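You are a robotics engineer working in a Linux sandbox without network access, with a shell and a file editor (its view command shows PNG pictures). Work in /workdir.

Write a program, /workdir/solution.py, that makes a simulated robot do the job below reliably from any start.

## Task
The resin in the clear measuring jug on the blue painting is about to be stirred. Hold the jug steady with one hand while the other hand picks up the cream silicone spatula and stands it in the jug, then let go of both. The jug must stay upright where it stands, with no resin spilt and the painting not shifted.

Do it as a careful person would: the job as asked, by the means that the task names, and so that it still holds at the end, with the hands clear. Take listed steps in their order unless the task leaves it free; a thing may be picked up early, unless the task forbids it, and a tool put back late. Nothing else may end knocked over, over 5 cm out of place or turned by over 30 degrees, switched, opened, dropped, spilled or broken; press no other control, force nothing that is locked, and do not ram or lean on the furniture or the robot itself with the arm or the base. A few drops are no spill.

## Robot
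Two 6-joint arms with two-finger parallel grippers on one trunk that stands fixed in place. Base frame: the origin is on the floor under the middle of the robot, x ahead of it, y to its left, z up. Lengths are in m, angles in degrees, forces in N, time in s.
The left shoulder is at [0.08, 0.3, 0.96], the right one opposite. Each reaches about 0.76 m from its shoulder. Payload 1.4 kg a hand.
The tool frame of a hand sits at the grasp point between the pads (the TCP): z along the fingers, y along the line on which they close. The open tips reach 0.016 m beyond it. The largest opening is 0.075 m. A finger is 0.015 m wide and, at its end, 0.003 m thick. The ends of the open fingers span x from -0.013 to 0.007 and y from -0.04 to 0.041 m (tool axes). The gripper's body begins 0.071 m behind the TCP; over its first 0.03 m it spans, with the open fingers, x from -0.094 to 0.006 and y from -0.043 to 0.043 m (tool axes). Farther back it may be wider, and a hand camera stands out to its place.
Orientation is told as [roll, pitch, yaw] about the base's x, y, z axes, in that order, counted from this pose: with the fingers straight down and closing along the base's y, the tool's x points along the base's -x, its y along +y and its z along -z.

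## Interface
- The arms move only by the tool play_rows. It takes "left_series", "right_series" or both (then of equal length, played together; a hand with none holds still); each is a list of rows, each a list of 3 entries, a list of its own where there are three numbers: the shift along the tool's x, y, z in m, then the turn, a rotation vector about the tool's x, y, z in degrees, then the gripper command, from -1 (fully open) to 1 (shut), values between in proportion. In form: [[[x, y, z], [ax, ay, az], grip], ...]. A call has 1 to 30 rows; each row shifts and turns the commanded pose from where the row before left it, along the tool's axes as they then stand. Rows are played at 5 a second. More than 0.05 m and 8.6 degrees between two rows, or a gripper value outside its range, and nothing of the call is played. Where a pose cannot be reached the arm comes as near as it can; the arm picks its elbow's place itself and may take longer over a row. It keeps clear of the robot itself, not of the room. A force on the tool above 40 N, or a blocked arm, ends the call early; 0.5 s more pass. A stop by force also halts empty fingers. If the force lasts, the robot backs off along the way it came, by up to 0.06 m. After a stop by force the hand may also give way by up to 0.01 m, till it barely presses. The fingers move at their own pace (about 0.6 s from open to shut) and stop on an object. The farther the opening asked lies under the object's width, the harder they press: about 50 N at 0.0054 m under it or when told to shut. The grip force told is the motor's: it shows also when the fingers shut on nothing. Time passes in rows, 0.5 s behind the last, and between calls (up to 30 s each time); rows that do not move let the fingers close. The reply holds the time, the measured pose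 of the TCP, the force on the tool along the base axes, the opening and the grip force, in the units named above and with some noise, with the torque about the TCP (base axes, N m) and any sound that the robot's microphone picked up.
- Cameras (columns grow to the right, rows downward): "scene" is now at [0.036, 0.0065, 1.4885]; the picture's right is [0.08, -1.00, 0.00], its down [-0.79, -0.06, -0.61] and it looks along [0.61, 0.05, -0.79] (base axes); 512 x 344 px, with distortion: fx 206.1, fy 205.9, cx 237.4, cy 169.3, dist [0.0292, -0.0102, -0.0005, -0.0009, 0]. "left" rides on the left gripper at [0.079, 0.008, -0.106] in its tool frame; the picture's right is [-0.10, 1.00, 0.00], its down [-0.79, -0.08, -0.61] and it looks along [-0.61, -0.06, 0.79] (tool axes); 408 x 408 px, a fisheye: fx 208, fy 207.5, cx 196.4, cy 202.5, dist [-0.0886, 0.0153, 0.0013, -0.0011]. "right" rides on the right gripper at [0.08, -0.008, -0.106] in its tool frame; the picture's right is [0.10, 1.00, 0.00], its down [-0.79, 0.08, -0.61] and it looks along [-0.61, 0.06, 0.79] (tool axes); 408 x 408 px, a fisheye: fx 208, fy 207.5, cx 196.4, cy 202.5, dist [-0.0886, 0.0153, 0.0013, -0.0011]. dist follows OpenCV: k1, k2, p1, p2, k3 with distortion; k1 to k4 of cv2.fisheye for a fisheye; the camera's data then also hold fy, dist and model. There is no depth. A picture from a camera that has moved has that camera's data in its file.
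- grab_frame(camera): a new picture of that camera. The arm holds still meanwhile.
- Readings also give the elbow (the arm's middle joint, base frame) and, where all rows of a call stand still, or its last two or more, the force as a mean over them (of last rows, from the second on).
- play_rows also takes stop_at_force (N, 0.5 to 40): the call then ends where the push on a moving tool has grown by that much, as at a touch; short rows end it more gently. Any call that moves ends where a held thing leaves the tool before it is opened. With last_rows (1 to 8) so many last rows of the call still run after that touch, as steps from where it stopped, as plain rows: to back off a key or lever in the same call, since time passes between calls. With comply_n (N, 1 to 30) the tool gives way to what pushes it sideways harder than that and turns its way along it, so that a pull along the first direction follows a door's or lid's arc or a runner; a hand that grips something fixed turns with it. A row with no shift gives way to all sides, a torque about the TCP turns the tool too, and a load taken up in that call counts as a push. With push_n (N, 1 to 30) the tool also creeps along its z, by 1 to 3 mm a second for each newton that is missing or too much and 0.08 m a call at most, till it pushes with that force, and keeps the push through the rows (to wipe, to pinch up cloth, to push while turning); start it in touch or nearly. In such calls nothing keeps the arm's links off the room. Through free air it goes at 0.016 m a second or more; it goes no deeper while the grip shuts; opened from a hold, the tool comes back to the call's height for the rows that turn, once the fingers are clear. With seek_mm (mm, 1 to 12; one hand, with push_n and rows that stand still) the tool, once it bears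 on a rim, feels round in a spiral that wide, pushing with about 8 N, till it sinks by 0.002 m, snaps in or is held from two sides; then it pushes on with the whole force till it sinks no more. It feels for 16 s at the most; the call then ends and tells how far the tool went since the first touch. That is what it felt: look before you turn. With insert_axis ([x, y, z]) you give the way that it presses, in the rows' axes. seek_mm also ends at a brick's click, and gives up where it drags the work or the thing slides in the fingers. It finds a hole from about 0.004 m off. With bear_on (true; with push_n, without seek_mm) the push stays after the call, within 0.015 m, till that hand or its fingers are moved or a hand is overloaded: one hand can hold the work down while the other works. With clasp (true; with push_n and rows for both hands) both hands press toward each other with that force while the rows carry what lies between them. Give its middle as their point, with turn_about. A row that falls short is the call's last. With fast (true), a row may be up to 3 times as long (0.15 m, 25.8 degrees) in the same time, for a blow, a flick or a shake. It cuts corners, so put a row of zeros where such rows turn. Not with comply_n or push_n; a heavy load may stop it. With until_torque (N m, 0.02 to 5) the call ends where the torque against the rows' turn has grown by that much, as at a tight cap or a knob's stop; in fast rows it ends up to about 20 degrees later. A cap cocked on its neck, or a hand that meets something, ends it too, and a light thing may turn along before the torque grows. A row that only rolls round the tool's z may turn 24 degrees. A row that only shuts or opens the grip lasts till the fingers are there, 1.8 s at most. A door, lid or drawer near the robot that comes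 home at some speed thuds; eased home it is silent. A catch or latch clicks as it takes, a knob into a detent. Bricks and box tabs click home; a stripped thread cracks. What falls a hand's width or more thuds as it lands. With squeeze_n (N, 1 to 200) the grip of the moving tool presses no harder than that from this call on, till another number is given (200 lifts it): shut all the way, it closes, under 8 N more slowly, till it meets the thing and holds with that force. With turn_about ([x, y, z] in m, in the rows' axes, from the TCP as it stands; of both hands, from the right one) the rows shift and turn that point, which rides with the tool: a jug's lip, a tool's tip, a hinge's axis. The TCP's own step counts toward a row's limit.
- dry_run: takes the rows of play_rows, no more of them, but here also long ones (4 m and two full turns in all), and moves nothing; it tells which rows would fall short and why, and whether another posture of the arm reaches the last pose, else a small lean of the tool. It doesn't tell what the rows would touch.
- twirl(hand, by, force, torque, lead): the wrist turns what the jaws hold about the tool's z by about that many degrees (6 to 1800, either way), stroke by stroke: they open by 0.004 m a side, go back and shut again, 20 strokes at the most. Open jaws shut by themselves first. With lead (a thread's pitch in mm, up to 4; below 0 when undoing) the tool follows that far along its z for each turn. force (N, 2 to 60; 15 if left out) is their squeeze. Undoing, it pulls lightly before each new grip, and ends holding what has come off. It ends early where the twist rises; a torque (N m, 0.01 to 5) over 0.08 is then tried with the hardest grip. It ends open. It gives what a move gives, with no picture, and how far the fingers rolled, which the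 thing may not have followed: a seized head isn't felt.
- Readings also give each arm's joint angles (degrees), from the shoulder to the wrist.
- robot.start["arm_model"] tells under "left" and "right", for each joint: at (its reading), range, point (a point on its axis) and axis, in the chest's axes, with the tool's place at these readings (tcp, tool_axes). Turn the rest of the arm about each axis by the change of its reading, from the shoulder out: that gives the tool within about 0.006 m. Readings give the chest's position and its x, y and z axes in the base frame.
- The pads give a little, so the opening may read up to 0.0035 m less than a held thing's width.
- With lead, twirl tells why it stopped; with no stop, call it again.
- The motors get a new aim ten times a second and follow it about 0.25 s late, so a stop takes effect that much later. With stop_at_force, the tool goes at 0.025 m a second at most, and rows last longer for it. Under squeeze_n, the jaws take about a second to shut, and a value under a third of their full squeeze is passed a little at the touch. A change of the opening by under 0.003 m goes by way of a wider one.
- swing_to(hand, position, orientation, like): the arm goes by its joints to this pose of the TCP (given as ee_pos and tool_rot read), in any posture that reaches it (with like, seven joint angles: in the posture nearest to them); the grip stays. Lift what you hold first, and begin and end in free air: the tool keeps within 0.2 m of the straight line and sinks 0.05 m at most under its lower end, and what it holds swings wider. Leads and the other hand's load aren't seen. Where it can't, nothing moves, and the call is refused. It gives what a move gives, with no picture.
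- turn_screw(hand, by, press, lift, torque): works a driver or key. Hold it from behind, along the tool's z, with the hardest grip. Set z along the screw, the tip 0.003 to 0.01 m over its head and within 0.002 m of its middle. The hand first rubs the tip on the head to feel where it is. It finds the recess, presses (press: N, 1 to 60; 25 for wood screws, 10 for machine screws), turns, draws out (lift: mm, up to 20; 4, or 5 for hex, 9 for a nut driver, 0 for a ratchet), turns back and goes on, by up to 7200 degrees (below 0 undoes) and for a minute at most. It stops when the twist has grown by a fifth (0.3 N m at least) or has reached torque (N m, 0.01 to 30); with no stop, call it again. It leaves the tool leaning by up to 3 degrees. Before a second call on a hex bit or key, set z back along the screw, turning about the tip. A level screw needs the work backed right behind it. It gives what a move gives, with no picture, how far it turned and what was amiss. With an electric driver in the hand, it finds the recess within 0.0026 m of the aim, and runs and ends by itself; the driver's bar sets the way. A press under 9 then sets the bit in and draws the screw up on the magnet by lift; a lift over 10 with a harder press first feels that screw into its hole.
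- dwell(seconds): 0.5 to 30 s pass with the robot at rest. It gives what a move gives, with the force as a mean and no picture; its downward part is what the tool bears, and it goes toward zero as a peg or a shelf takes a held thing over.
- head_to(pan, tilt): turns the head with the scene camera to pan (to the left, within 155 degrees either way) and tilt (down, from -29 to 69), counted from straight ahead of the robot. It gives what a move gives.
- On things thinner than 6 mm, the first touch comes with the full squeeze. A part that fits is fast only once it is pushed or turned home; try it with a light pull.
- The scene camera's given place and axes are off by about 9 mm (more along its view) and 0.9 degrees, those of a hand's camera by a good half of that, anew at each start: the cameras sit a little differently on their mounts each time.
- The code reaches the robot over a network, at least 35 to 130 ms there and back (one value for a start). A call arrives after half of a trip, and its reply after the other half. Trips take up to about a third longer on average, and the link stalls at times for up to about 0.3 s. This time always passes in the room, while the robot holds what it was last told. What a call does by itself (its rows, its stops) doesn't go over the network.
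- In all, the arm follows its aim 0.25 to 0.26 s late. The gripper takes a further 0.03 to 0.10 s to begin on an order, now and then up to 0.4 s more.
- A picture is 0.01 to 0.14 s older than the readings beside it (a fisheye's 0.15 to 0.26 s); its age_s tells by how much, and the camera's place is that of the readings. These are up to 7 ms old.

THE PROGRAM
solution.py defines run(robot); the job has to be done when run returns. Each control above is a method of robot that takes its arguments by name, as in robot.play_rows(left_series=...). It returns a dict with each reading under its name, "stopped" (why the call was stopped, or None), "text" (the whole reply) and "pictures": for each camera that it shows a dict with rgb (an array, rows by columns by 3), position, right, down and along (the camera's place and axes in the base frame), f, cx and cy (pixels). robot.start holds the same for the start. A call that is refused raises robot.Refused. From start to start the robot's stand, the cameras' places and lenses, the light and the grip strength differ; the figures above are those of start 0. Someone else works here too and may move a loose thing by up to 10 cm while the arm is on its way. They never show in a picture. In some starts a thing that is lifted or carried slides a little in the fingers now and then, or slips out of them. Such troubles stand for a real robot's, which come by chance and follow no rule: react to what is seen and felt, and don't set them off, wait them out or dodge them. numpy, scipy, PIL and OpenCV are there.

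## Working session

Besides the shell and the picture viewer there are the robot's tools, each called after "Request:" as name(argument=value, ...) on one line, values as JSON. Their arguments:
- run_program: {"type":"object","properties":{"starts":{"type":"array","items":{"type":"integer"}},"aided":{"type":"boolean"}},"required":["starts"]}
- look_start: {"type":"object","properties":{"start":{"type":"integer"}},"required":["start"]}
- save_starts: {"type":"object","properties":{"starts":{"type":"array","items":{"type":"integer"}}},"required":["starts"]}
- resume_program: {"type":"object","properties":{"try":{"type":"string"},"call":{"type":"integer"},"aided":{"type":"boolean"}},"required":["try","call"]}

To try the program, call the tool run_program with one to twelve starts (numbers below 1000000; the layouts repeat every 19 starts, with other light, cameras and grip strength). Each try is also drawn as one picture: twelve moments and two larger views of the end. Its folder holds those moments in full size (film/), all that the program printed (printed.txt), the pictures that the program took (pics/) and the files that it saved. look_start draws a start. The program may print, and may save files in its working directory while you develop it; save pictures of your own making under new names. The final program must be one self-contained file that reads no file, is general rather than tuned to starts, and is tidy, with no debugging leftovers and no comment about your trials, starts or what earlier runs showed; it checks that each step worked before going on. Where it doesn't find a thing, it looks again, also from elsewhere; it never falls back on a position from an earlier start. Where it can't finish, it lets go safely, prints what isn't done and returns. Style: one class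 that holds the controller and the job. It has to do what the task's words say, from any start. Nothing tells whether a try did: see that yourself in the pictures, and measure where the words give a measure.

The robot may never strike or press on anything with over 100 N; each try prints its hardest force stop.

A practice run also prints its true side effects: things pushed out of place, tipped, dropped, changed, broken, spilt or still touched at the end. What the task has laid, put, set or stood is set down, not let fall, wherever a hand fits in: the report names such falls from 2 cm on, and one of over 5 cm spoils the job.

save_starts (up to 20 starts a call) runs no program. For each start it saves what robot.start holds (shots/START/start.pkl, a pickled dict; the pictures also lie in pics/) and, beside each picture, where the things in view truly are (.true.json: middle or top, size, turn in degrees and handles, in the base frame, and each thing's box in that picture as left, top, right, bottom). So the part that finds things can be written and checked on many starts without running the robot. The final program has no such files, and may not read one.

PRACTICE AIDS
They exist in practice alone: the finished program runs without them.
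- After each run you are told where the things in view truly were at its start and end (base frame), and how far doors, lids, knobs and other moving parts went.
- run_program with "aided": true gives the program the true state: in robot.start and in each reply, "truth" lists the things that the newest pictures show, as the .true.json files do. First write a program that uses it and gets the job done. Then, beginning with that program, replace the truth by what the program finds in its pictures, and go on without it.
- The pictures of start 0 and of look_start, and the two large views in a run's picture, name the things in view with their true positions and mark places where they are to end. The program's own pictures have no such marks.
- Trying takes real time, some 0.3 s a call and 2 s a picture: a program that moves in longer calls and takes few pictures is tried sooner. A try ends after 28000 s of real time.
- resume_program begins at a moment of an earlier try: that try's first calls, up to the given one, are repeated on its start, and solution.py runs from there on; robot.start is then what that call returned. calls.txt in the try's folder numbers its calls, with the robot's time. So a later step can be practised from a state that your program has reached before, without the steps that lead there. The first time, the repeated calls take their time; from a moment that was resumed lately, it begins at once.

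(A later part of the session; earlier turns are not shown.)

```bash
        if support > 0.7:
            self.painting, self.painting_yaw, self.error["scene"] = x[:3], x[3], np.r_[0, 0, 0, x[4:], 0]
        return support > 0.7

    def register(self, view, shift, angle, thing=None, guess=(), spread=()):
        """Correct a view's error, about shift and angle from the last, by the painting and maybe a thing.

        thing turns a placed view and its own values into (cue, outline). Returns those values and the
        support of the last outline; the correction is kept if that is seen well enough.
        """
        cue, outline = self.blueness(view), self.painting_outline(self.painting, self.painting_yaw, self.placed(view).eye)

        def model(x):
            placed = self.placed(view, x)
            return [(placed, cue, outline)] + ([(placed, *thing(placed, x[6:]))] if thing else [])

        x, support = self.fit(model, np.r_[self.error[view.camera], guess], [shift] * 3 + [angle] * 3 + list(spread))
        if support[-1] > 0.45:
            self.error[view.camera] = x[:6]
        return x[6:], support[-1]

    def viewpoints(self):
        """Placed views of the painting: as the head stands, from the resting hands, then with the head turned."""
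        yield self.placed(self.look("scene"))
        for hand in SIDES:
            if not self.way_out[hand]:
                view = self.look(hand)
                if self.register(view, 0.012, 3)[1] > 0.45:
                    yield self.placed(view)
        for pan in (15, -15, 0):
            self.state = self.robot.head_to(pan=bearing(self.painting) + pan, tilt=42)
            view = self.look("scene")
            if self.register(view, 0.005, 0.5)[1] > 0.45:
                yield self.placed(view)

    def spots(self, step):
        """A grid of points on the painting."""
        grid = np.meshgrid(*(np.arange(-size / 2, size / 2, step) for size in PAINTING_SIZE[:2]), [0.0])
        return self.painting + np.stack(grid, -1).reshape(-1, 3) @ turn(self.painting_yaw * UP).T

    def light(self, view):
        return self.colours(view, self.spots(0.005)).mean(0)

    def search_jug(self, view):
        """The jug's foot and its handle's azimuth, or None: a grey body of its shape on the painting."""
        gap = self.colour_gap(view, JUG_GREY * self.light(view), 0.3)
        cue, spots = -np.hypot(gap, 0.05) / 0.12, self.spots(0.004)
        outlines = self.jug_outline(spots, view.eye)
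        resin = np.linspace(outlines[0, :, 2:16:2], outlines[0, :, 26:40:2], 9, axis=1)[:, 1:-1]
        filled = self.sample(np.exp(-0.5 * (gap / 0.2) ** 2) * view.valid, self.project(view, resin)).mean((1, 2))
        score = self.contrast(view, cue, outlines) + filled
        if score.max() < 1.25:
            return None
        foot, yaws = spots[np.argmax(score)], np.arange(-180, 180, 3.0)
        bars = foot + JUG_HANDLE[:, :1] * heading(yaws)[:, None] + JUG_HANDLE[:, 1:] * UP
        beside = 0.011 * heading(bearing(foot - view.eye) + 90)
        middle, one, other = (self.sample(cue, self.project(view, bars + shift)) for shift in (0, beside, -beside))
        return foot, yaws[np.argmax(np.tanh(middle - np.maximum(one, other)).mean(1))]

    def search_spatula(self, view):
        """The handle's end and the azimuth of the spatula lying on the painting, or None."""
        light = self.light(view)
        cue = -2 * np.log(0.25 + np.min([self.colour_gap(view, light * tint, 1) for tint in np.linspace(WOOD, CREAM, 4)], 0))
        spots, yaws = self.spots(0.004) + SPATULA_THICKNESS / 2 * UP, np.arange(-180, 180, 3.0)
        match = self.sample(cue, self.project(view, spots))
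        spots = spots[match >= np.percentile(match, 85)]
        spines = spots[:, None, None] + np.linspace(-0.08, 0.11, 8)[:, None] * heading(yaws)[:, None]
        match = self.sample(cue, self.project(view, spines)).mean(-1)
        spot, yaw = np.unravel_index(np.argsort(-match, axis=None)[:4000], match.shape)
        butts, yaws = spots[spot] - SPATULA_LENGTH / 2 * heading(yaws[yaw]), yaws[yaw]
        flat = self.spatula_outline(np.zeros(3), np.eye(3), UP)
        score = self.contrast(view, cue, butts[:, None] + np.einsum("kab,onb->okna", turn(yaws[:, None] * UP), flat))
        if score.max() < 0.76:
            return None
        butt, yaw = butts[np.argmax(score)], yaws[np.argmax(score)]
        x, _ = self.fit(lambda x: [(view, cue, self.spatula_outline(np.r_[x[:2], butt[2]], turn(x[2] * UP), view.eye))],
                        [*butt[:2], yaw], [0.005, 0.005, 3], search=False)
        return np.r_[x[:2], butt[2]], x[2]

    def find(self, search, name):
        for view in self.viewpoints():
            found = search(view)
            if found:
                return found
        raise RuntimeError(f"the {name} is not to be seen on the painting")

    def sight_jug(self, angle, play):
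        """Correct the holding hand and the jug's place, within play, from that hand's camera."""
        view = self.look(self.holder)
        if angle > 2:
            self.register(view, 0.012, angle)
        placed = self.placed(view)
        wall, _, inside = self.jug_outline(self.jug, placed.eye)[:, :48]
        grey = np.median(self.colours(placed, 0.2 * wall + 0.8 * inside), axis=0)
        cue = -2 * np.log(0.3 + self.colour_gap(view, grey, 2))
        place, support = self.register(view, 0.005, 1.5, lambda at, x: (cue, self.jug_outline(np.r_[x, self.jug[2]], at.eye)),
                                       self.jug[:2], [play, play])
        if support <= 0.45:
            raise RuntimeError("the jug is not where it was")
        self.jug = np.r_[place, self.jug[2]]
        return self.placed(view)

    def sight_spatula(self, angle, play):
        """Correct the picking hand and the lying spatula's place, within play, from that hand's camera."""
        view, height = self.look(self.picker), self.butt[2]
        cue = self.paleness(view)
        x, support = self.register(view, 0.008, angle,
                                   lambda at, x: (cue, self.spatula_outline(np.r_[x[:2], height], turn(x[2] * UP), at.eye)),
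                                   [*self.butt[:2], self.spatula_yaw], [play, play, 300 * play])
        if support < 0.65:
            raise RuntimeError("the spatula is not where it was")
        self.butt, self.spatula_yaw = np.r_[x[:2], height], x[2]

    def track_spatula(self, guesses):
        """The best fit, near one of the guesses, of the spatula over or in the jug, or None.

        The head and the holding hand stand still, so what is new in their pictures shows it.
        """
        sights = [(view, self.novelty(self.look(camera), view)) for camera, view in self.backdrop.items()]
        best, best_support = None, 0.5
        for butt, axes in guesses:
            def pose(x):
                return butt + axes @ x[:3], axes @ turn(x[3:])

            x, support = self.fit(lambda x: [(view, cue, self.spatula_outline(*pose(x), view.eye, 0.04)) for view, cue in sights],
                                  np.zeros(6), [0.012, 0.01, 0.01, 3, 3, 6])
            if np.mean(support) > best_support:
                best, best_support = pose(x), np.mean(support)
            if best_support > 0.7:
                break
        return best

    # ---------------------------------------------------------------- planning

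    def room(self, balls):
        """The least gap from these balls (centre and radius) to the painting, the jug and its handle."""
        centres, radii = balls[:, :3], balls[:, 3]
        local = (centres - self.painting) @ turn(self.painting_yaw * UP)
        beyond = np.c_[np.abs(local[:, :2]) - np.array(PAINTING_SIZE[:2]) / 2, local[:, 2]]
        return min((np.linalg.norm(np.maximum(beyond, 0), axis=1) - radii).min(), self.room_at_jug(balls))

    def room_at_jug(self, balls):
        gaps = []
        for axis, radius in ((self.jug, JUG_RIM), (self.jug + 0.095 * heading(self.handle_yaw), 0.025)):
            offset = balls[:, :3] - axis
            beyond = np.c_[np.hypot(offset[:, 0], offset[:, 1]) - radius, offset[:, 2] - JUG_HEIGHT]
            gaps.append(np.linalg.norm(np.maximum(beyond, 0), axis=1) - balls[:, 3])
        return np.min(gaps)

    @staticmethod
    def hand_balls(position, axes):
        return np.c_[position + HAND_BALLS[:, :3] @ axes.T, HAND_BALLS[:, 3]]

    def pinch_pose(self, azimuth, dip, back=0.0, up=0.0):
        """The holding hand astride the jug's wall at this azimuth, or so far back from there and above."""
        side = SIDES[self.holder]
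        course = azimuth - 90 * side
        position = self.jug + JUG_WALL * heading(azimuth) + (0.011 - back) * heading(course) + (JUG_HEIGHT - 0.004 + up) * UP
        axes = turn(-side * np.degrees(JUG_FLARE) * heading(course)) @ aim(course, dip)
        return position, turn(-self.error[self.holder][3:]) @ axes

    def plan_pinch(self):
        """A place on the rim away from the other hand, the spout and the handle, and within reach."""
        def merit(pinch):
            azimuth, dip = pinch
            pose = self.pinch_pose(azimuth, dip)
            reach = min(self.margin(self.holder, *pose), self.margin(self.holder, *self.pinch_pose(azimuth, dip, 0.07, 0.055)))
            from_handle = abs(wrap(azimuth - self.handle_yaw))
            return (min(reach - 12, 0) + 0.3 * min(from_handle - 40, 140 - from_handle, 0) - 0.1 * abs(dip - 22)
                    - 0.05 * abs(abs(azimuth) - 55) + 1000 * min(self.room_at_jug(self.hand_balls(*pose)[:1]) - 0.015, 0))

        return max(product(SIDES[self.holder] * np.arange(30, 121, 5), (16, 22)), key=merit)

    def grip_poses(self, butt, yaw, slant, roll):
        """The way to a grip on the overhanging handle from its side: high, beside it, and gripping.

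        The fingers lie above and below the handle, at slant to it; roll 90 would hold the hand level.
        """
        along, aside = heading(yaw), heading(yaw + 90 * SIDES[self.picker])
        toward = -np.sin(np.radians(roll)) * aside - np.cos(np.radians(roll)) * UP
        sine, cosine = np.sin(np.radians(slant)), np.cos(np.radians(slant))
        camera_side, fingers = sine * along - cosine * toward, cosine * along + sine * toward
        axes = np.column_stack([camera_side, np.cross(fingers, camera_side), fingers])
        grip = butt + GRIP_INSET * along + 0.002 * fingers
        return [(grip + 0.045 * aside + 0.06 * UP, axes), (grip + 0.045 * aside + 0.004 * UP, axes), (grip, axes)]

    def plan_grip(self, butt, yaw):
        """Slant and roll for the side grip, or None where there is no room or reach for it."""
        best, best_merit = None, 0.0
        for slant, roll in product((55, 50, 45), (77, 82, 70)):
            poses = self.grip_poses(butt, yaw, slant, roll)
            position, axes = poses[-1]
            fingertip = np.r_[position + axes @ [0.005, 0, 0.016] - 0.01 * UP, 0.0]
            if self.room(fingertip[None]) < 0.002 or min(self.room(self.hand_balls(*pose)) for pose in poses) < 0.006:
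                continue
            merit = min(8, *(self.margin(self.picker, *pose) for pose in poses)) - 0.15 * (55 - slant) - 0.1 * abs(roll - 77)
            if merit > best_merit:
                best, best_merit = (slant, roll), merit
        return best

    def carry_pose(self, out, height, lean):
        """The picking hand with the blade's tip out from the jug's axis and at this height over its foot."""
        butt, axes = self.in_hand
        course = bearing(self.jug - self.shoulder(self.picker))
        tip = self.jug - out * heading(course) + height * UP
        for extra in range(0, 13, 2):
            plain = aim(course, 30 - lean - extra)
            spin, _ = Rotation.align_vectors([heading(course, 90 - lean - extra)], [plain @ axes[:, 0]])
            hand_axes = spin.as_matrix() @ plain
            pose = tip - hand_axes @ (butt + SPATULA_LENGTH * axes[:, 0]), hand_axes
            if self.margin(self.picker, *pose) > 8:
                break
        return pose

    # ---------------------------------------------------------------- the job

    def get_ready(self):
        """Raise both hands out of the way, calibrate their cameras and find the painting."""
        for hand in SIDES:
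            seen = self.calibrate(hand, self.view_of(self.robot.start["pictures"][hand]))
            position, axes = self.pose(hand)
            self.go(hand, position + [-0.02, 0, 0.12], axes, step=0.03)
            self.rest(hand)
            if not seen and not self.calibrate(hand, self.look(hand)):
                print(f"The {hand} camera does not show the fingers clearly; its given place is used.")
        for pan, tilt in product((0, 30, -30), (42, 58, 26)):
            self.state = self.robot.head_to(pan=pan, tilt=tilt)
            if self.find_painting(self.look("scene")):
                break
        else:
            raise RuntimeError("the painting is not to be seen")
        foot, _ = self.find(self.search_jug, "jug")
        butt, _ = self.find(self.search_spatula, "spatula")
        if butt[1] < foot[1]:
            self.holder, self.picker = "left", "right"

    def check_unmoved(self, search, place, name):
        found = search(self.placed(self.look("scene")))
        if found and np.linalg.norm(found[0] - place) > 0.012:
            raise RuntimeError(f"the {name} has been moved")

    def hold_jug(self):
        hand = self.holder
        self.jug, self.handle_yaw = self.find(self.search_jug, "jug")
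        first_place, course = self.jug, bearing(self.jug - self.shoulder(hand))
        self.jaws(hand, 0.04)
        self.swing(hand, self.jug - 0.18 * heading(course) + 0.21 * UP, aim(course, 40))
        self.sight_jug(3, 0.005)
        pinch = self.plan_pinch()
        self.swing(hand, *self.pinch_pose(*pinch, 0.07, 0.055))
        for back, up in ((0.03, 0.025), (0.0, 0.0)):
            self.sight_jug(1.5, 0.001)
            self.check_unmoved(self.search_jug, first_place, "jug")
            self.way_out[hand].append(self.pinch_pose(*pinch, back + 0.03, up + 0.035))
            self.go(hand, *self.pinch_pose(*pinch, back, up), step=0.01, tries=2)
        self.sight_jug(1.5, 0.001)
        self.go(hand, *self.pinch_pose(*pinch), step=0.005, tries=3)
        self.jaws(hand, 0, squeeze_n=10)
        self.sight_jug(1.5, 0.002)
        miss = np.linalg.norm(self.true_pose(hand)[0] - self.pinch_pose(*pinch)[0])
        if miss > 0.012 or self.state[hand + "_grip_width"] > 0.02 or self.state[hand + "_finger_force"] < 3:
            raise RuntimeError("the fingers did not take the jug's rim")

    def has_spatula(self):
        return self.state[self.picker + "_grip_width"] > 0.0025

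    def pick_spatula(self):
        hand = self.picker
        self.butt, self.spatula_yaw = self.find(self.search_spatula, "spatula")
        first_place, course = self.butt, bearing(self.butt - self.shoulder(hand))
        self.jaws(hand, GRIP_OPENING)
        self.swing(hand, self.butt + 0.02 * heading(course) + 0.12 * UP, aim(course, 55))
        self.sight_spatula(3, 0.005)
        carry_error = self.error[hand]
        grip = self.plan_grip(self.butt, self.spatula_yaw)
        if grip is None:
            raise RuntimeError("the handle cannot be reached from its side")
        high, beside, _ = self.grip_poses(self.butt, self.spatula_yaw, *grip)
        self.swing(hand, *high)
        self.way_out[hand] = [high]
        self.go(hand, *beside, step=0.015, tries=2)
        self.check_unmoved(self.search_spatula, first_place, "spatula")
        self.sight_spatula(3, 0.001)
        self.way_out[hand] = self.grip_poses(self.butt, self.spatula_yaw, *grip)[:2]
        self.go(hand, *self.grip_poses(self.butt, self.spatula_yaw, *grip)[2], step=0.01, tries=2)
        self.sight_spatula(1.5, 0.001)
        position, axes = self.grip_poses(self.butt, self.spatula_yaw, *grip)[2]
        self.go(hand, position, axes, step=0.005, tries=3)
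        self.backdrop = {"scene": self.placed(self.look("scene")), self.holder: self.sight_jug(1.5, 0.001)}
        self.jaws(hand, 0, squeeze_n=30)
        if not self.has_spatula() or self.state[hand + "_grip_width"] > 0.014:
            raise RuntimeError("the fingers did not take the handle")
        along = axes.T @ heading(self.spatula_yaw)
        self.in_hand = -GRIP_INSET * along, np.column_stack([along, np.cross([0, 1, 0], along), [0, 1, 0]])
        self.way_back, self.way_out[hand] = [(position, axes)], []
        self.go(hand, position + 0.04 * UP, axes, step=0.015)
        self.error[hand] = carry_error
        self.way_back.append((position + 0.19 * UP, axes))
        self.swing(hand, *self.way_back[-1])

    def held_pose(self):
        """The handle's end and the spatula's axes in the room, as they follow from the hand."""
        (position, axes), (butt, spatula_axes) = self.true_pose(self.picker), self.in_hand
        return position + axes @ butt, axes @ spatula_axes

    def measure_held(self):
        """See how the spatula now sits in the fingers, where it may have slid or swivelled."""
        butt, axes = self.held_pose()
        found = self.track_spatula([(butt, axes @ turn(swivel * UP)) for swivel in (0, 15, -15, 30)])
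        if found is None:
            raise RuntimeError("the spatula is not to be seen in the fingers")
        position, hand_axes = self.true_pose(self.picker)
        self.in_hand = hand_axes.T @ (found[0] - position), hand_axes.T @ found[1]

    def tip_offset(self, butt, axes):
        """The blade tip's distance from the jug's axis and its height over the jug's floor."""
        offset = butt + SPATULA_LENGTH * axes[:, 0] - self.jug
        return np.hypot(*offset[:2]), offset[2] - JUG_FLOOR

    def stand_spatula(self):
        hand = self.picker
        self.pick_spatula()
        self.way_back.append(self.carry_pose(0.10, 0.21, 50))
        self.swing(hand, *self.way_back[-1])
        self.way_back.append(self.carry_pose(0.015, 0.18, 36))
        self.go(hand, *self.way_back[-1], tries=2)
        self.measure_held()
        self.go(hand, *self.carry_pose(0.005, 0.165, 33), step=0.01, tries=2)
        self.go(hand, *self.carry_pose(-0.003, 0.10, 28), step=0.012, tries=2)
        self.measure_held()
        if self.tip_offset(*self.held_pose())[0] > 0.035:
            raise RuntimeError("the blade missed the jug's mouth")
        self.go(hand, *self.carry_pose(-0.01, 0.03, 22), step=0.012, tries=2)
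        for _ in range(3):
            self.go(hand, *self.carry_pose(-0.012, JUG_FLOOR + 0.004, 22), step=0.005, stop_at_force=8)
            self.measure_held()
            if self.tip_offset(*self.held_pose())[1] < 0.011:
                break
        else:
            raise RuntimeError("the blade does not reach the jug's floor")
        stood, (position, axes) = self.held_pose(), self.true_pose(hand)
        self.way_back, self.way_out[hand] = None, [(position - 0.1 * axes[:, 2] + 0.02 * UP, axes)]
        self.jaws(hand, 0.02)
        self.jaws(hand, 0.06)
        self.withdraw(hand)
        if not self.stands([stood]):
            raise RuntimeError("the spatula does not stand in the jug")

    def stands(self, guesses):
        """Whether the spatula stands blade down on the jug's floor, near one of the guesses."""
        found = self.track_spatula(guesses)
        if found:
            out, height = self.tip_offset(*found)
            if out < JUG_FOOT and height < 0.025 and found[1][2, 0] < -0.7:
                self.standing = found
        return self.standing is not None

    def free_picker(self):
        """Lay a held spatula back where it was taken, and withdraw the picking hand."""
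        hand = self.picker
        while self.way_back:
            position, axes = self.way_back[-1]
            self.swing(hand, position, axes)
            self.way_back.pop()
        self.withdraw(hand)

    def attempt(self, step, recover, times):
        for left in reversed(range(times)):
            try:
                return step()
            except RuntimeError as trouble:
                if not left:
                    raise
                print(f"Trying again: {trouble}.")
                recover()

    def run(self):
        try:
            self.get_ready()
            self.attempt(self.hold_jug, lambda: self.withdraw(self.holder), 4)
            self.attempt(self.stand_spatula, self.free_picker, 5)
        except (RuntimeError, self.robot.Refused) as trouble:
            print(f"Not done: {trouble}.")
            self.free_picker()
        self.withdraw(self.holder)


def run(robot):
    SpatulaInJug(robot).run()
E
cat > dev/harness.py <<'E'
import sys; sys.path.insert(0,'/workdir/dev')
import numpy as np, pickle, traceback, functools
import job as J
np.set_printoptions(precision=1,suppress=True,linewidth=220)
class Rec:
    def __init__(s,robot,out): s._r=robot; s.start=robot.start; s.Refused=robot.Refused; s.log=[]; s.out=out; s.truth={}; s.last=robot.start
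    def __getattr__(s,n):
        f=getattr(s._r,n)
        def g(**kw):
            r=f(**kw)
            for t in r.get('truth') or []: s.truth[t['name']]=t
            if n=='grab_frame': s.log.append((kw['camera'],r['pictures'][kw['camera']],{k:v for k,v in s.last.items() if k not in('pictures',)},r.get('truth')))
            else:
                s.last=r
                for l in r['text'].split('\n'):
                    if 'reach' in l or 'sound' in l or 'left the' in l or 'stopped' in l: print('   !',l[:200],file=s.out)
            return r
        return g
def fmt(a):
    if isinstance(a,np.ndarray): return str(a*1000) if a.shape==(3,) else ''
    if isinstance(a,(tuple,list)): return ' '.join(fmt(x) for x in a if not isinstance(x,(tuple,list)))
    return f'{a:.3g}' if isinstance(a,float) else str(a)[:40] if isinstance(a,(str,int,np.integer,np.bool_,type(None))) else ''
def make(robot,base=None):
    out=open('detail.txt','w',buffering=1); rec=Rec(robot,out)
    class D(base or J.SpatulaInJug): pass
    def wrapm(n,after):
        f=getattr(D,n)
        def g(s,*a,**k):
            try: r=f(s,*a,**k)
            except RuntimeError as e: print(f'{s.state["time"]:6.1f} {n} RAISED {e}',file=out); raise
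            print(f'{s.state["time"]:6.1f} {n}',after(s,r,*a,**k),file=out); return r
        setattr(D,n,g)
    mv=lambda s,r,h,p,R,**k: f"{h} {p*1000} err {(s.true_pose(h)[0]-p)*1000} m {s.margin(h,p,R):.0f} F {np.array(s.state[h+'_wrist_force'])} w {s.state[h+'_grip_width']} {s.state['stopped'] or ''}"
    wrapm('go',mv); wrapm('swing',mv)
    wrapm('jaws',lambda s,r,h,w,**k:f"{h} {w} -> {s.state[h+'_grip_width']} {s.state[h+'_finger_force']}")
    wrapm('fit',lambda s,r,m,g,sp,**k:f"#{len(rec.log)-1} d {(r[0]-g)*np.where(np.array(sp)<0.2,1000,1)} sup {np.array(r[1])*100}")
    def tr(n):
        t=rec.truth.get(n); return f"truth {t['centre']} yaw {t['yaw']} tilt {t['tilt']}" if t else ''
    for n in ('search_jug','search_spatula','plan_pinch','plan_grip'): wrapm(n,lambda s,r,*a:fmt(r))
    wrapm('sight_jug',lambda s,r,*a:f"{s.jug*1000} e {s.error[s.holder]*[1e3,1e3,1e3,1,1,1]} "+tr('measuring jug'))
    wrapm('sight_spatula',lambda s,r,*a:f"{s.butt*1000} {s.spatula_yaw:.1f} e {s.error[s.picker]*[1e3,1e3,1e3,1,1,1]} "+tr('silicone spatula'))
    wrapm('track_spatula',lambda s,r,*a:(f"tip {np.array(s.tip_offset(*r))*1000} lean {np.degrees(np.arccos(-r[1][2,0])):.0f} " if r else 'None ')+tr('silicone spatula'))
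    return D(rec),rec
def run(robot,base=None,go=None):
    d,rec=make(robot,base)
    try: (go or type(d).run)(d)
    finally: pickle.dump(rec.log,open('log.pkl','wb'))
E
cat > solution.py <<'E'
import sys; sys.path.insert(0,'/workdir/dev')
from harness import run
E
cat > dev/q1.py <<'E'
from u import *
import job as J, kin
st=pickle.load(open('/workdir/shots/0/start.pkl','rb'))
d=J.SpatulaInJug(SimpleNamespace(start=st))
print(np.array(st['arm_model']['right']['range'])[J.JOINTS].T)
for h in J.SIDES:
    for p,R in (([.4,.2,1.0],J.aim(10,30)),([.45,-.1,1.1],J.turn([20,-10,30])@J.aim(-20,50))):
        q,m=d.solve(h,np.array(p),R); p2,R2=d.forward(h,q); print(q,m,kin.aik(h,np.array(p),R)[0],(p2-p)*1000,J.turn_vector(R2@R.T),np.abs(J.aim(10,30)-kin.aim(10,30)).max())
for s in (0,2,3,4,6,7,8,9,10,11,12,13):
    log,P,Jg,S=load(s); d.robot.grab_frame=lambda camera:{'pictures':{camera:log[0][1]}}
    v=d.look('scene'); ok=d.find_painting(v); v=d.placed(v); d.jug,d.handle_yaw=d.search_jug(v); b,y=d.search_spatula(v)
    print(s,ok,d.jug*1000,d.handle_yaw,b*1000,round(y,1),d.plan_pinch(),d.plan_grip(b,y))
E
cd dev; python q1.py
```

```text
[[-148.  -88.    2.  -88.    2. -118.]
 [ 173.  118.  175.   88.  178.  118.]]
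[ 28.9 -16.8 131.4  12.  122.9  21.9] 43.63062478683295 [ 28.9 -16.8 131.4  12.  122.9  22. ] [-0.2  0.   0.1] [0. 0. 0.] 2.220446049250313e-16
[ 56.8  56.9  13.8 104.1 141.5  56.9] -316.1305550946422 None [-55.5  84.4 -65.8] [ 0. -0.  0.] 2.220446049250313e-16
[ 65.3  52.   39.9  43.5 135.4  35.9] 27.801094844855246 [ 65.4  52.   40.   43.5 135.4  35.9] [-0.1  0.   0.3] [ 0.  0. -0.] 2.220446049250313e-16
[23.2  2.2 88.7 37.6 85.4 22.8] 50.38385630492599 [23.2  2.1 88.7 37.6 85.4 22.8] [-0.1 -0.1  0.3] [ 0.  0. -0.] 2.220446049250313e-16
0 True [593.3 -74.  929.9] 87.0 [392.  205.1 933.9] 0.0 (np.int64(-50), 22) (55, 82)
2 True [ 575.1 -134.1  943.3] 90.0 [379.5 144.8 947.3] -0.6 (np.int64(-50), 22) (55, 82)
3 True [601.4 -85.5 927.1] 90.0 [403.3 194.6 931.1] -0.9 (np.int64(-50), 22) (55, 82)
4 True [ 636.7 -123.4  934.9] 90.0 [439.6 153.8 938.9] 0.5 (np.int64(-50), 22) (55, 82)
6 True [579.6 -78.2 930.7] 96.0 [379.9 196.2 934.7] 0.4 (np.int64(-40), 22) (55, 82)
7 True [ 636.6 -122.6  927.2] 90.0 [441.5 155.5 931.2] 0.1 (np.int64(-50), 22) (55, 82)
8 True [ 588.2 -138.6  944.6] 90.0 [392.  144.3 948.6] -0.9 (np.int64(-50), 22) (55, 82)
9 True [ 587.  -134.1  931.6] 93.0 [387.8 139.9 935.6] 0.4 (np.int64(-45), 22) (55, 77)
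10 True [ 588.8 -112.7  947.5] 90.0 [392.4 163.8 951.5] 0.5 (np.int64(-50), 22) (55, 82)
11 True [ 589.1 -121.9  938. ] 90.0 [394.6 156.5 942. ] -0.0 (np.int64(-50), 22) (50, 77)
12 True [ 594.8 -136.9  934.7] 90.0 [398.5 142.2 938.7] 0.1 (np.int64(-50), 22) (50, 77)
13 True [ 587.7 -131.5  940.6] 93.0 [381.6 143.1 944.6] 0.7 (np.int64(-45), 22) (55, 77)
```

```bash
cd /workdir && cat solution.py && cat dev/harness.py && wc dev/job.py && sed -n 1,330p dev/job.py
```

```text
import sys; sys.path.insert(0,'/workdir/dev')
from harness import run
import sys; sys.path.insert(0,'/workdir/dev')
import numpy as np, pickle, traceback, functools
import job as J
np.set_printoptions(precision=1,suppress=True,linewidth=220)
class Rec:
    def __init__(s,robot,out): s._r=robot; s.start=robot.start; s.Refused=robot.Refused; s.log=[]; s.out=out; s.truth={}; s.last=robot.start
    def __getattr__(s,n):
        f=getattr(s._r,n)
        def g(**kw):
            r=f(**kw)
            for t in r.get('truth') or []: s.truth[t['name']]=t
            if n=='grab_frame': s.log.append((kw['camera'],r['pictures'][kw['camera']],{k:v for k,v in s.last.items() if k not in('pictures',)},r.get('truth')))
            else:
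                s.last=r
                for l in r['text'].split('\n'):
                    if 'reach' in l or 'sound' in l or 'left the' in l or 'stopped' in l: print('   !',l[:200],file=s.out)
            return r
        return g
def fmt(a):
    if isinstance(a,np.ndarray): return str(a*1000) if a.shape==(3,) else ''
    if isinstance(a,(tuple,list)): return ' '.join(fmt(x) for x in a if not isinstance(x,(tuple,list)))
    return f'{a:.3g}' if isinstance(a,float) else str(a)[:40] if isinstance(a,(str,int,np.integer,np.bool_,type(None))) else ''
def make(robot,base=None):
    out=open('detail.txt','w',buffering=1); rec=Rec(robot,out)
    class D(base or J.SpatulaInJug): pass
    def wrapm(n,after):
        f=getattr(D,n)
        def g(s,*a,**k):
            try: r=f(s,*a,**k)
            except RuntimeError as e: print(f'{s.state["time"]:6.1f} {n} RAISED {e}',file=out); raise
            print(f'{s.state["time"]:6.1f} {n}',after(s,r,*a,**k),file=out); return r
        setattr(D,n,g)
    mv=lambda s,r,h,p,R,**k: f"{h} {p*1000} err {(s.true_pose(h)[0]-p)*1000} m {s.margin(h,p,R):.0f} F {np.array(s.state[h+'_wrist_force'])} w {s.state[h+'_grip_width']} {s.state['stopped'] or ''}"
    wrapm('go',mv); wrapm('swing',mv)
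    wrapm('jaws',lambda s,r,h,w,**k:f"{h} {w} -> {s.state[h+'_grip_width']} {s.state[h+'_finger_force']}")
    wrapm('fit',lambda s,r,m,g,sp,**k:f"#{len(rec.log)-1} d {(r[0]-g)*np.where(np.array(sp)<0.2,1000,1)} sup {np.array(r[1])*100}")
    def tr(n):
        t=rec.truth.get(n); return f"truth {t['centre']} yaw {t['yaw']} tilt {t['tilt']}" if t else ''
    for n in ('search_jug','search_spatula','plan_pinch','plan_grip'): wrapm(n,lambda s,r,*a:fmt(r))
    wrapm('sight_jug',lambda s,r,*a:f"{s.jug*1000} e {s.error[s.holder]*[1e3,1e3,1e3,1,1,1]} "+tr('measuring jug'))
    wrapm('sight_spatula',lambda s,r,*a:f"{s.butt*1000} {s.spatula_yaw:.1f} e {s.error[s.picker]*[1e3,1e3,1e3,1,1,1]} "+tr('silicone spatula'))
    wrapm('track_spatula',lambda s,r,*a:(f"tip {np.array(s.tip_offset(*r))*1000} lean {np.degrees(np.arccos(-r[1][2,0])):.0f} " if r else 'None ')+tr('silicone spatula'))
    return D(rec),rec
def run(robot,base=None,go=None):
    d,rec=make(robot,base)
    try: (go or type(d).run)(d)
    finally: pickle.dump(rec.log,open('log.pkl','wb'))
  822  5118 44241 dev/job.py
"""Hold the measuring jug by its rim and stand the spatula in it.

Things are found by fitting their outlines to the pictures. The painting is the common landmark: the
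head camera fixes its place, and each hand camera is registered against it, which tells how far that
hand really is from where its motors read. Lengths are in m and angles in degrees.
"""
from itertools import product
from types import SimpleNamespace

import cv2
import numpy as np
from scipy import ndimage
from scipy.spatial.transform import Rotation

UP = np.array([0.0, 0.0, 1.0])
SIDES = {"left": 1, "right": -1}

# The robot. Points of the hand are in tool axes; FINGER is a finger's silhouette from its own camera.
JOINTS = [0, 1, 3, 4, 5, 6]
SHOULDER, SHOULDER_OFFSET = np.array([0.06, 0.3, 0.0]), 0.02
UPPER_ARM, FOREARM, WRIST_LINK, ELBOW_OFFSET = 0.264, 0.2522, 0.074, 13.75
WRIST_TO_TCP = np.array([0.044, 0.0, 0.1665])
FULL_OPENING = 0.075
FINGER = np.array([[-43.1, 1.7, -28], [-19.8, 0.3, 0], [-6.1, -0.4, 12], [5.1, 0.2, 15.5],
                   [5.3, 2.6, 15.5], [6.5, 4.2, 0], [7.1, 7.9, -18], [6.8, 16.3, -36]]) / 1000
HAND_BALLS = np.array([[0.075, 0, -0.118, 0.022], [-0.02, 0.035, -0.065, 0.03], [-0.02, -0.035, -0.065, 0.03],
                       [-0.06, 0, -0.095, 0.045], [-0.044, 0, -0.15, 0.04]])

# The things. Colours are relative to the painting's mean colour, which stands for the light.
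PAINTING_SIZE = (0.305, 0.61, 0.018)
JUG_HEIGHT, JUG_FOOT, JUG_WALL, JUG_RIM, JUG_FLOOR = 0.140, 0.045, 0.062, 0.0645, 0.004
JUG_FLARE = (JUG_WALL - JUG_FOOT) / JUG_HEIGHT
JUG_HANDLE = np.linspace([0.099, 0.125], [0.115, 0.035], 12)
JUG_GREY = np.array([1.04, 0.985, 0.81])
SPATULA_LENGTH, SPATULA_THICKNESS = 0.244, 0.008
SPATULA_SHAPE = np.array([[0, 4], [3, 8], [10, 10.5], [40, 11.8], [100, 10.5], [135, 11], [155, 16],
                          [170, 21.5], [200, 23.5], [236, 23.5], [242, 20], [244, 15]]) / 1000
WOOD, CREAM = np.array([1.78, 1.52, 0.93]), np.array([1.87, 1.8, 1.43])

# The grip on the spatula: its distance from the handle's end, and the jaws' opening before it.
GRIP_INSET, GRIP_OPENING = 0.02, 0.05


def heading(azimuth, dip=0.0):
    """Unit vectors with this azimuth, pointing this far below the horizontal."""
    azimuth, dip = np.broadcast_arrays(np.radians(azimuth), np.radians(dip))
    return np.stack([np.cos(azimuth) * np.cos(dip), np.sin(azimuth) * np.cos(dip), -np.sin(dip)], -1)


def bearing(vector):
    return np.degrees(np.arctan2(vector[..., 1], vector[..., 0]))


def wrap(angle):
    return (angle + 180) % 360 - 180


def turn(rotation_vector):
    return Rotation.from_rotvec(rotation_vector, degrees=True).as_matrix()


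def turn_vector(matrix):
    return Rotation.from_matrix(matrix).as_rotvec(degrees=True)


def aim(azimuth, dip):
    """Tool axes with the fingers pointing this way, the jaws level and the camera underneath."""
    return np.column_stack([heading(azimuth, dip + 90), heading(azimuth + 90), heading(azimuth, dip)])


class SpatulaInJug:
    """The controller and the job. A step that fails raises RuntimeError and is tried again."""

    def __init__(self, robot):
        self.robot = robot
        self.state = robot.start
        self.opening = {hand: FULL_OPENING for hand in SIDES}
        self.way_out = {hand: [] for hand in SIDES}
        self.mount = {camera: np.zeros(3) for camera in SIDES}
        self.error = {camera: np.zeros(6) for camera in ("scene", *SIDES)}
        self.holder, self.picker = "right", "left"
        self.painting = self.painting_yaw = self.jug = self.handle_yaw = None
        self.butt = self.spatula_yaw = self.in_hand = self.way_back = self.standing = None
        self.backdrop = {}

    # ---------------------------------------------------------------- arms

    def pose(self, hand):
        """The tool's position and axes as the motors read them."""
        angles = Rotation.from_euler("xyz", self.state[hand + "_tool_rot"], degrees=True)
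        return np.array(self.state[hand + "_ee_pos"]), angles.as_matrix() @ np.diag([-1.0, 1.0, -1.0])

    def shoulder(self, hand):
        return self.state["chest position"] + SHOULDER * [1, SIDES[hand], 1]

    def solve(self, hand, position, axes):
        """Joint angles for a pose, and their least distance from a limit (below 0: out of reach)."""
        wrist = position - axes @ WRIST_TO_TCP - self.shoulder(hand)
        azimuth, fingers = bearing(wrist), axes[:, 2]
        across = heading(azimuth + 90)
        dip = np.arctan2(-fingers[2], fingers @ heading(azimuth))
        out = np.hypot(*wrist[:2]) - SHOULDER_OFFSET - WRIST_LINK * np.cos(dip)
        high = wrist[2] + WRIST_LINK * np.sin(dip)
        cosine = (out ** 2 + high ** 2 - UPPER_ARM ** 2 - FOREARM ** 2) / (2 * UPPER_ARM * FOREARM)
        bend = np.arccos(np.clip(cosine, -1, 1))
        lift = np.arctan2(out, high) - np.arctan2(FOREARM * np.sin(bend), UPPER_ARM + FOREARM * np.cos(bend))
        under = heading(azimuth, np.degrees(dip) + 90)
        roll = np.arctan2(axes[:, 0] @ np.cross(fingers, under), axes[:, 0] @ under)
        side = SIDES[hand]
        angles = np.degrees([0, lift, bend, dip - lift - bend, side * np.arcsin(fingers @ across), -side * roll])
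        angles += [-side * azimuth, 0, ELBOW_OFFSET, 90 - ELBOW_OFFSET, 90, 0]
        low, top = np.array(self.robot.start["arm_model"][hand]["range"])[JOINTS].T
        return angles, min((angles - low).min(), (top - angles).min(), 300 * (0.99 - cosine))

    def margin(self, hand, position, axes):
        """How well a place in the room is within this hand's reach."""
        return self.solve(hand, position - self.error[hand][:3], axes)[1]

    def forward(self, hand, angles):
        model = self.robot.start["arm_model"][hand]
        spin, shift = np.eye(3), np.array(self.state["chest position"])
        for joint, angle in zip(JOINTS, angles):
            point, axis = np.array(model["point"][joint]), np.array(model["axis"][joint])
            step = turn(axis * (angle - model["at"][joint]))
            shift, spin = shift + spin @ (point - step @ point), spin @ step
        return shift + spin @ model["tcp"], spin @ np.transpose(model["tool_axes"])

    def play(self, hand, poses, **options):
        """Lead the tool through these poses. Returns whether a touch asked for by the options ended it."""
        position, axes = self.pose(hand)
        grip = 1 - 2 * self.opening[hand] / FULL_OPENING
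        rows = []
        for next_position, next_axes in poses + poses[-1:]:
            rows.append([(axes.T @ (next_position - position)).tolist(), turn_vector(axes.T @ next_axes).tolist(), grip])
            position, axes = next_position, next_axes
        for first in range(0, len(rows), 30):
            self.state = self.robot.play_rows(**{hand + "_series": rows[first:first + 30]}, **options)
            if hand == self.picker and self.way_back and not self.has_spatula():
                self.way_back = None
                raise RuntimeError("the spatula slipped out of the fingers")
            if self.state["stopped"] and "stop_at_force" not in options:
                raise RuntimeError(f"the {hand} arm was stopped: {self.state['stopped']}")
            if self.state["stopped"]:
                return True
        return False

    def go(self, hand, position, axes, step=0.02, tries=1, **options):
        """Move straight to a place in the room; further tries take up what the soft joints fall short."""
        target = position - self.error[hand][:3]
        for _ in range(tries):
            start, start_axes = self.pose(hand)
            spin = turn_vector(axes @ start_axes.T)
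            count = int(max(np.linalg.norm(target - start) / step, np.linalg.norm(spin) / 5)) + 1
            shares = np.arange(1, count + 1) / count
            if self.play(hand, [(start + s * (target - start), turn(s * spin) @ start_axes) for s in shares], **options):
                return True
            if np.linalg.norm(self.pose(hand)[0] - target) < 0.002:
                break
        return False

    def swing(self, hand, position, axes):
        """Move by the joints to a place in the room, through free air."""
        goal, margin = self.solve(hand, position - self.error[hand][:3], axes)
        if margin < -4:
            raise RuntimeError(f"a pose is out of the {hand} arm's reach")
        start = np.array(self.state[hand + "_joint angles"])[JOINTS]
        path = [self.forward(hand, angles) for angles in np.linspace(start, goal, 21)]
        pace = max(max(np.linalg.norm(b[0] - a[0]) / 0.025, np.linalg.norm(turn_vector(a[1].T @ b[1])) / 6)
                   for a, b in zip(path, path[1:]))
        self.play(hand, [self.forward(hand, angles) for angles in np.linspace(start, goal, int(20 * pace) + 2)[1:]])

    def jaws(self, hand, opening, **options):
        self.opening[hand] = opening
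        self.play(hand, [self.pose(hand)] * 3, **options)

    def true_pose(self, hand):
        """The tool's place in the room, with its axes as read."""
        position, axes = self.pose(hand)
        return position + self.error[hand][:3], axes

    def rest(self, hand):
        """Swing to where the hand is clear of everything and out of the head camera's view."""
        self.swing(hand, self.shoulder(hand) + [0.27, 0, 0.14] + self.error[hand][:3], aim(0, 45))

    def withdraw(self, hand):
        """Open the jaws, leave by the way noted for it and rest."""
        if self.opening[hand] == 0:
            self.jaws(hand, 0.04)
        while self.way_out[hand]:
            self.go(hand, *self.way_out[hand].pop(), step=0.015, tries=2)
        self.rest(hand)

    # ---------------------------------------------------------------- cameras

    @staticmethod
    def view_of(picture):
        left, _, right = np.linalg.svd(np.column_stack([picture["right"], picture["down"], picture["along"]]))
        rgb, fisheye = np.asarray(picture["rgb"], np.float32), picture["model"] == "fisheye"
        rows, columns = np.indices(rgb.shape[:2])
        lit = np.hypot(columns - picture["cx"], rows - picture["cy"]) < (0.93 * picture["f"] if fisheye else np.inf)
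        lens = np.array([[picture["f"], 0, picture["cx"]], [0, picture["fy"], picture["cy"]], [0, 0, 1.0]])
        return SimpleNamespace(rgb=rgb, valid=lit.astype(np.float32), eye=np.array(picture["position"], float),
                               axes=left @ right, lens=lens, dist=np.array(picture["dist"], float), fisheye=fisheye)

    def look(self, camera):
        """A new picture, with the camera's place as the readings give it."""
        view = self.view_of(self.robot.grab_frame(camera=camera)["pictures"][camera])
        view.camera, view.pivot = camera, view.eye
        if camera in SIDES:
            view.eye, view.pivot = view.eye + view.axes @ self.mount[camera], self.pose(camera)[0]
        return view

    def placed(self, view, error=None):
        """The view with its error (a shift and a turn about its pivot) taken out."""
        error = self.error[view.camera] if error is None else error
        spin = turn(error[3:6])
        eye = view.pivot + error[:3] + spin @ (view.eye - view.pivot)
        return SimpleNamespace(**{**vars(view), "eye": eye, "axes": spin @ view.axes})

    @staticmethod
    def project(view, points):
        x, y, z = np.moveaxis((points - view.eye) @ view.axes, -1, 0)
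        k = view.dist
        if view.fisheye:
            radius = np.hypot(x, y) + 1e-12
            angle = np.arctan2(radius, z)
            square = np.minimum(angle ** 2, 1.9)
            gain = angle * (1 + square * np.polyval(k[::-1], square)) / radius
            u, v = x * gain, y * gain
        else:
            x, y = x / np.maximum(z, 1e-3), y / np.maximum(z, 1e-3)
            square = np.minimum(x * x + y * y, 3.0)
            gain = 1 + square * (k[0] + square * (k[1] + square * k[4]))
            u = x * gain + 2 * k[2] * x * y + k[3] * (square + 2 * x * x)
            v = y * gain + 2 * k[3] * x * y + k[2] * (square + 2 * y * y)
        return np.stack([u, v], -1) * np.diag(view.lens)[:2] + view.lens[:2, 2]

    @staticmethod
    def sample(image, pixels):
        return ndimage.map_coordinates(image, [pixels[..., 1], pixels[..., 0]], order=1)

    def colours(self, view, points):
        pixels = self.project(view, points)
        pixels = pixels[self.sample(view.valid, pixels) > 0.99]
        if not len(pixels):
            raise RuntimeError(f"the work is out of the {view.camera} camera's view")
        return np.stack([self.sample(channel, pixels) for channel in np.moveaxis(view.rgb, -1, 0)], -1)

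    # Cues: pictures that are higher inside a thing than around it, by about 1 or more.

    @staticmethod
    def blueness(view):
        return np.clip(np.log((view.rgb[..., 2] + 10) / (view.rgb[..., 0] + 10)), -0.75, 0.35) / 0.6

    @staticmethod
    def darkness(view):
        return -np.sqrt(np.minimum(view.rgb[..., 0], 160)) / 2.5

    @staticmethod
    def paleness(view):
        return np.sqrt(np.maximum(view.rgb @ [1, 0.5, -0.75], 0) + 20) / 2.5

    @staticmethod
    def colour_gap(view, colour, brightness_weight):
        ratio = (cv2.GaussianBlur(view.rgb, (0, 0), 0.6) + 10) / (np.minimum(colour, 255) + 10)
        red, green, blue = np.moveaxis(np.log(ratio), -1, 0)
        return np.sqrt((blue - red) ** 2 + (2 * green - red - blue) ** 2 + (brightness_weight * green) ** 2)

    @staticmethod
    def novelty(view, backdrop):
        now, before = (np.log(cv2.GaussianBlur(each.rgb, (0, 0), 0.7) + 15) for each in (view, backdrop))
        change = now - before - np.median((now - before)[view.valid > 0], axis=0)
        gap = np.sqrt(change.mean(-1) ** 2 + 12 * change.var(-1))
        return 1.2 * np.log(np.minimum(gap, 0.6) + 0.08)

    # ---------------------------------------------------------------- outlines
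    # An outline holds points of a silhouette, and for each one a point further along and one inside.

    @staticmethod
    def finger_outline(opening):
        line = np.concatenate([a + (b - a) * (np.arange(n)[:, None] + 0.5) / n
                               for a, b, n in zip(FINGER, FINGER[1:], (12, 6, 3, 3, 8, 8, 8))])
        finger = np.array([line, line + 0.1 * np.gradient(line, axis=0), 0.99 * line + [0, 3e-5, -1e-4]])
        finger += [0, opening / 2, 0]
        return np.concatenate([finger, finger * [1, -1, 1]], 1)

    @staticmethod
    def painting_outline(top, yaw, eye):
        parts = []
        for side in range(4):
            outward, along = heading(yaw + 90 * side), heading(yaw + 90 * side + 90)
            half, span = PAINTING_SIZE[side % 2] / 2, PAINTING_SIZE[1 - side % 2] / 2
            drop = PAINTING_SIZE[2] * ((eye - top) @ outward > half) * UP
            line = top + half * outward - drop + np.linspace(-0.96, 0.96, int(200 * span))[:, None] * span * along
            parts.append((line, line + 0.001 * along, line - 0.005 * outward + 0.3 * drop))
        return np.concatenate(parts, 1)

    @staticmethod
    def jug_outline(foot, eye):
        """The two walls (24 points each), the foot and the rim, for one or many places of the jug."""
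        foot = foot[..., None, :]
        facing, height = bearing(eye - foot), (eye - foot)[..., 2]
        distance = np.linalg.norm((eye - foot)[..., :2], axis=-1)
        half = np.degrees(np.arccos(np.clip((JUG_FOOT + JUG_FLARE * height) / distance, 0, 0.95)))
        rise = np.linspace(0.004, JUG_HEIGHT - 0.008, 24)[:, None]
        parts = []
        for outward in (heading(facing - half), heading(facing + half)):
            line = foot + (JUG_FOOT + JUG_FLARE * rise) * outward + rise * UP
            parts.append((line, line + 0.001 * (UP + JUG_FLARE * outward), line - 0.005 * outward))
        arc = facing + half * np.linspace(-0.8, 0.8, 16)
        line = foot + JUG_FOOT * heading(arc)
        parts.append((line, line + 0.001 * heading(arc + 90), line + 0.005 * UP))
        above = height > JUG_HEIGHT
        arc = facing + 180 * above + np.where(above, 180 - half, half) * np.linspace(-0.85, 0.85, 24)
        line = foot + JUG_RIM * heading(arc) + JUG_HEIGHT * UP
        parts.append((line, line + 0.001 * heading(arc + 90), line - 0.005 * UP))
        return np.concatenate(parts, -2)

    @staticmethod
    def spatula_outline(butt, axes, eye, hidden=0.004):
        """The spatula's axes run along it, across it and through it; the first part may be hidden."""
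        along = np.linspace(hidden, SPATULA_LENGTH - 0.006, 48)
        radii = np.c_[np.interp(along, *SPATULA_SHAPE.T),
                      np.interp(along, [0.19, SPATULA_LENGTH], [SPATULA_THICKNESS / 2, SPATULA_THICKNESS / 4])]
        spine = butt + along[:, None] * axes[:, 0]
        grazing = ((eye - spine) @ axes)[:, [2, 1]] * [-1, 1] * radii
        out = (grazing / np.linalg.norm(grazing, axis=1, keepdims=True) * radii) @ axes[:, 1:].T
        parts = [(line, line + 0.1 * np.gradient(line, axis=0), spine) for line in (spine - out, spine + out)]
        line = butt + SPATULA_LENGTH * axes[:, 0] + np.linspace(-0.015, 0.015, 9)[:, None] * axes[:, 1]
        parts.append((line, line + 0.001 * axes[:, 1], line - 0.003 * axes[:, 0]))
```

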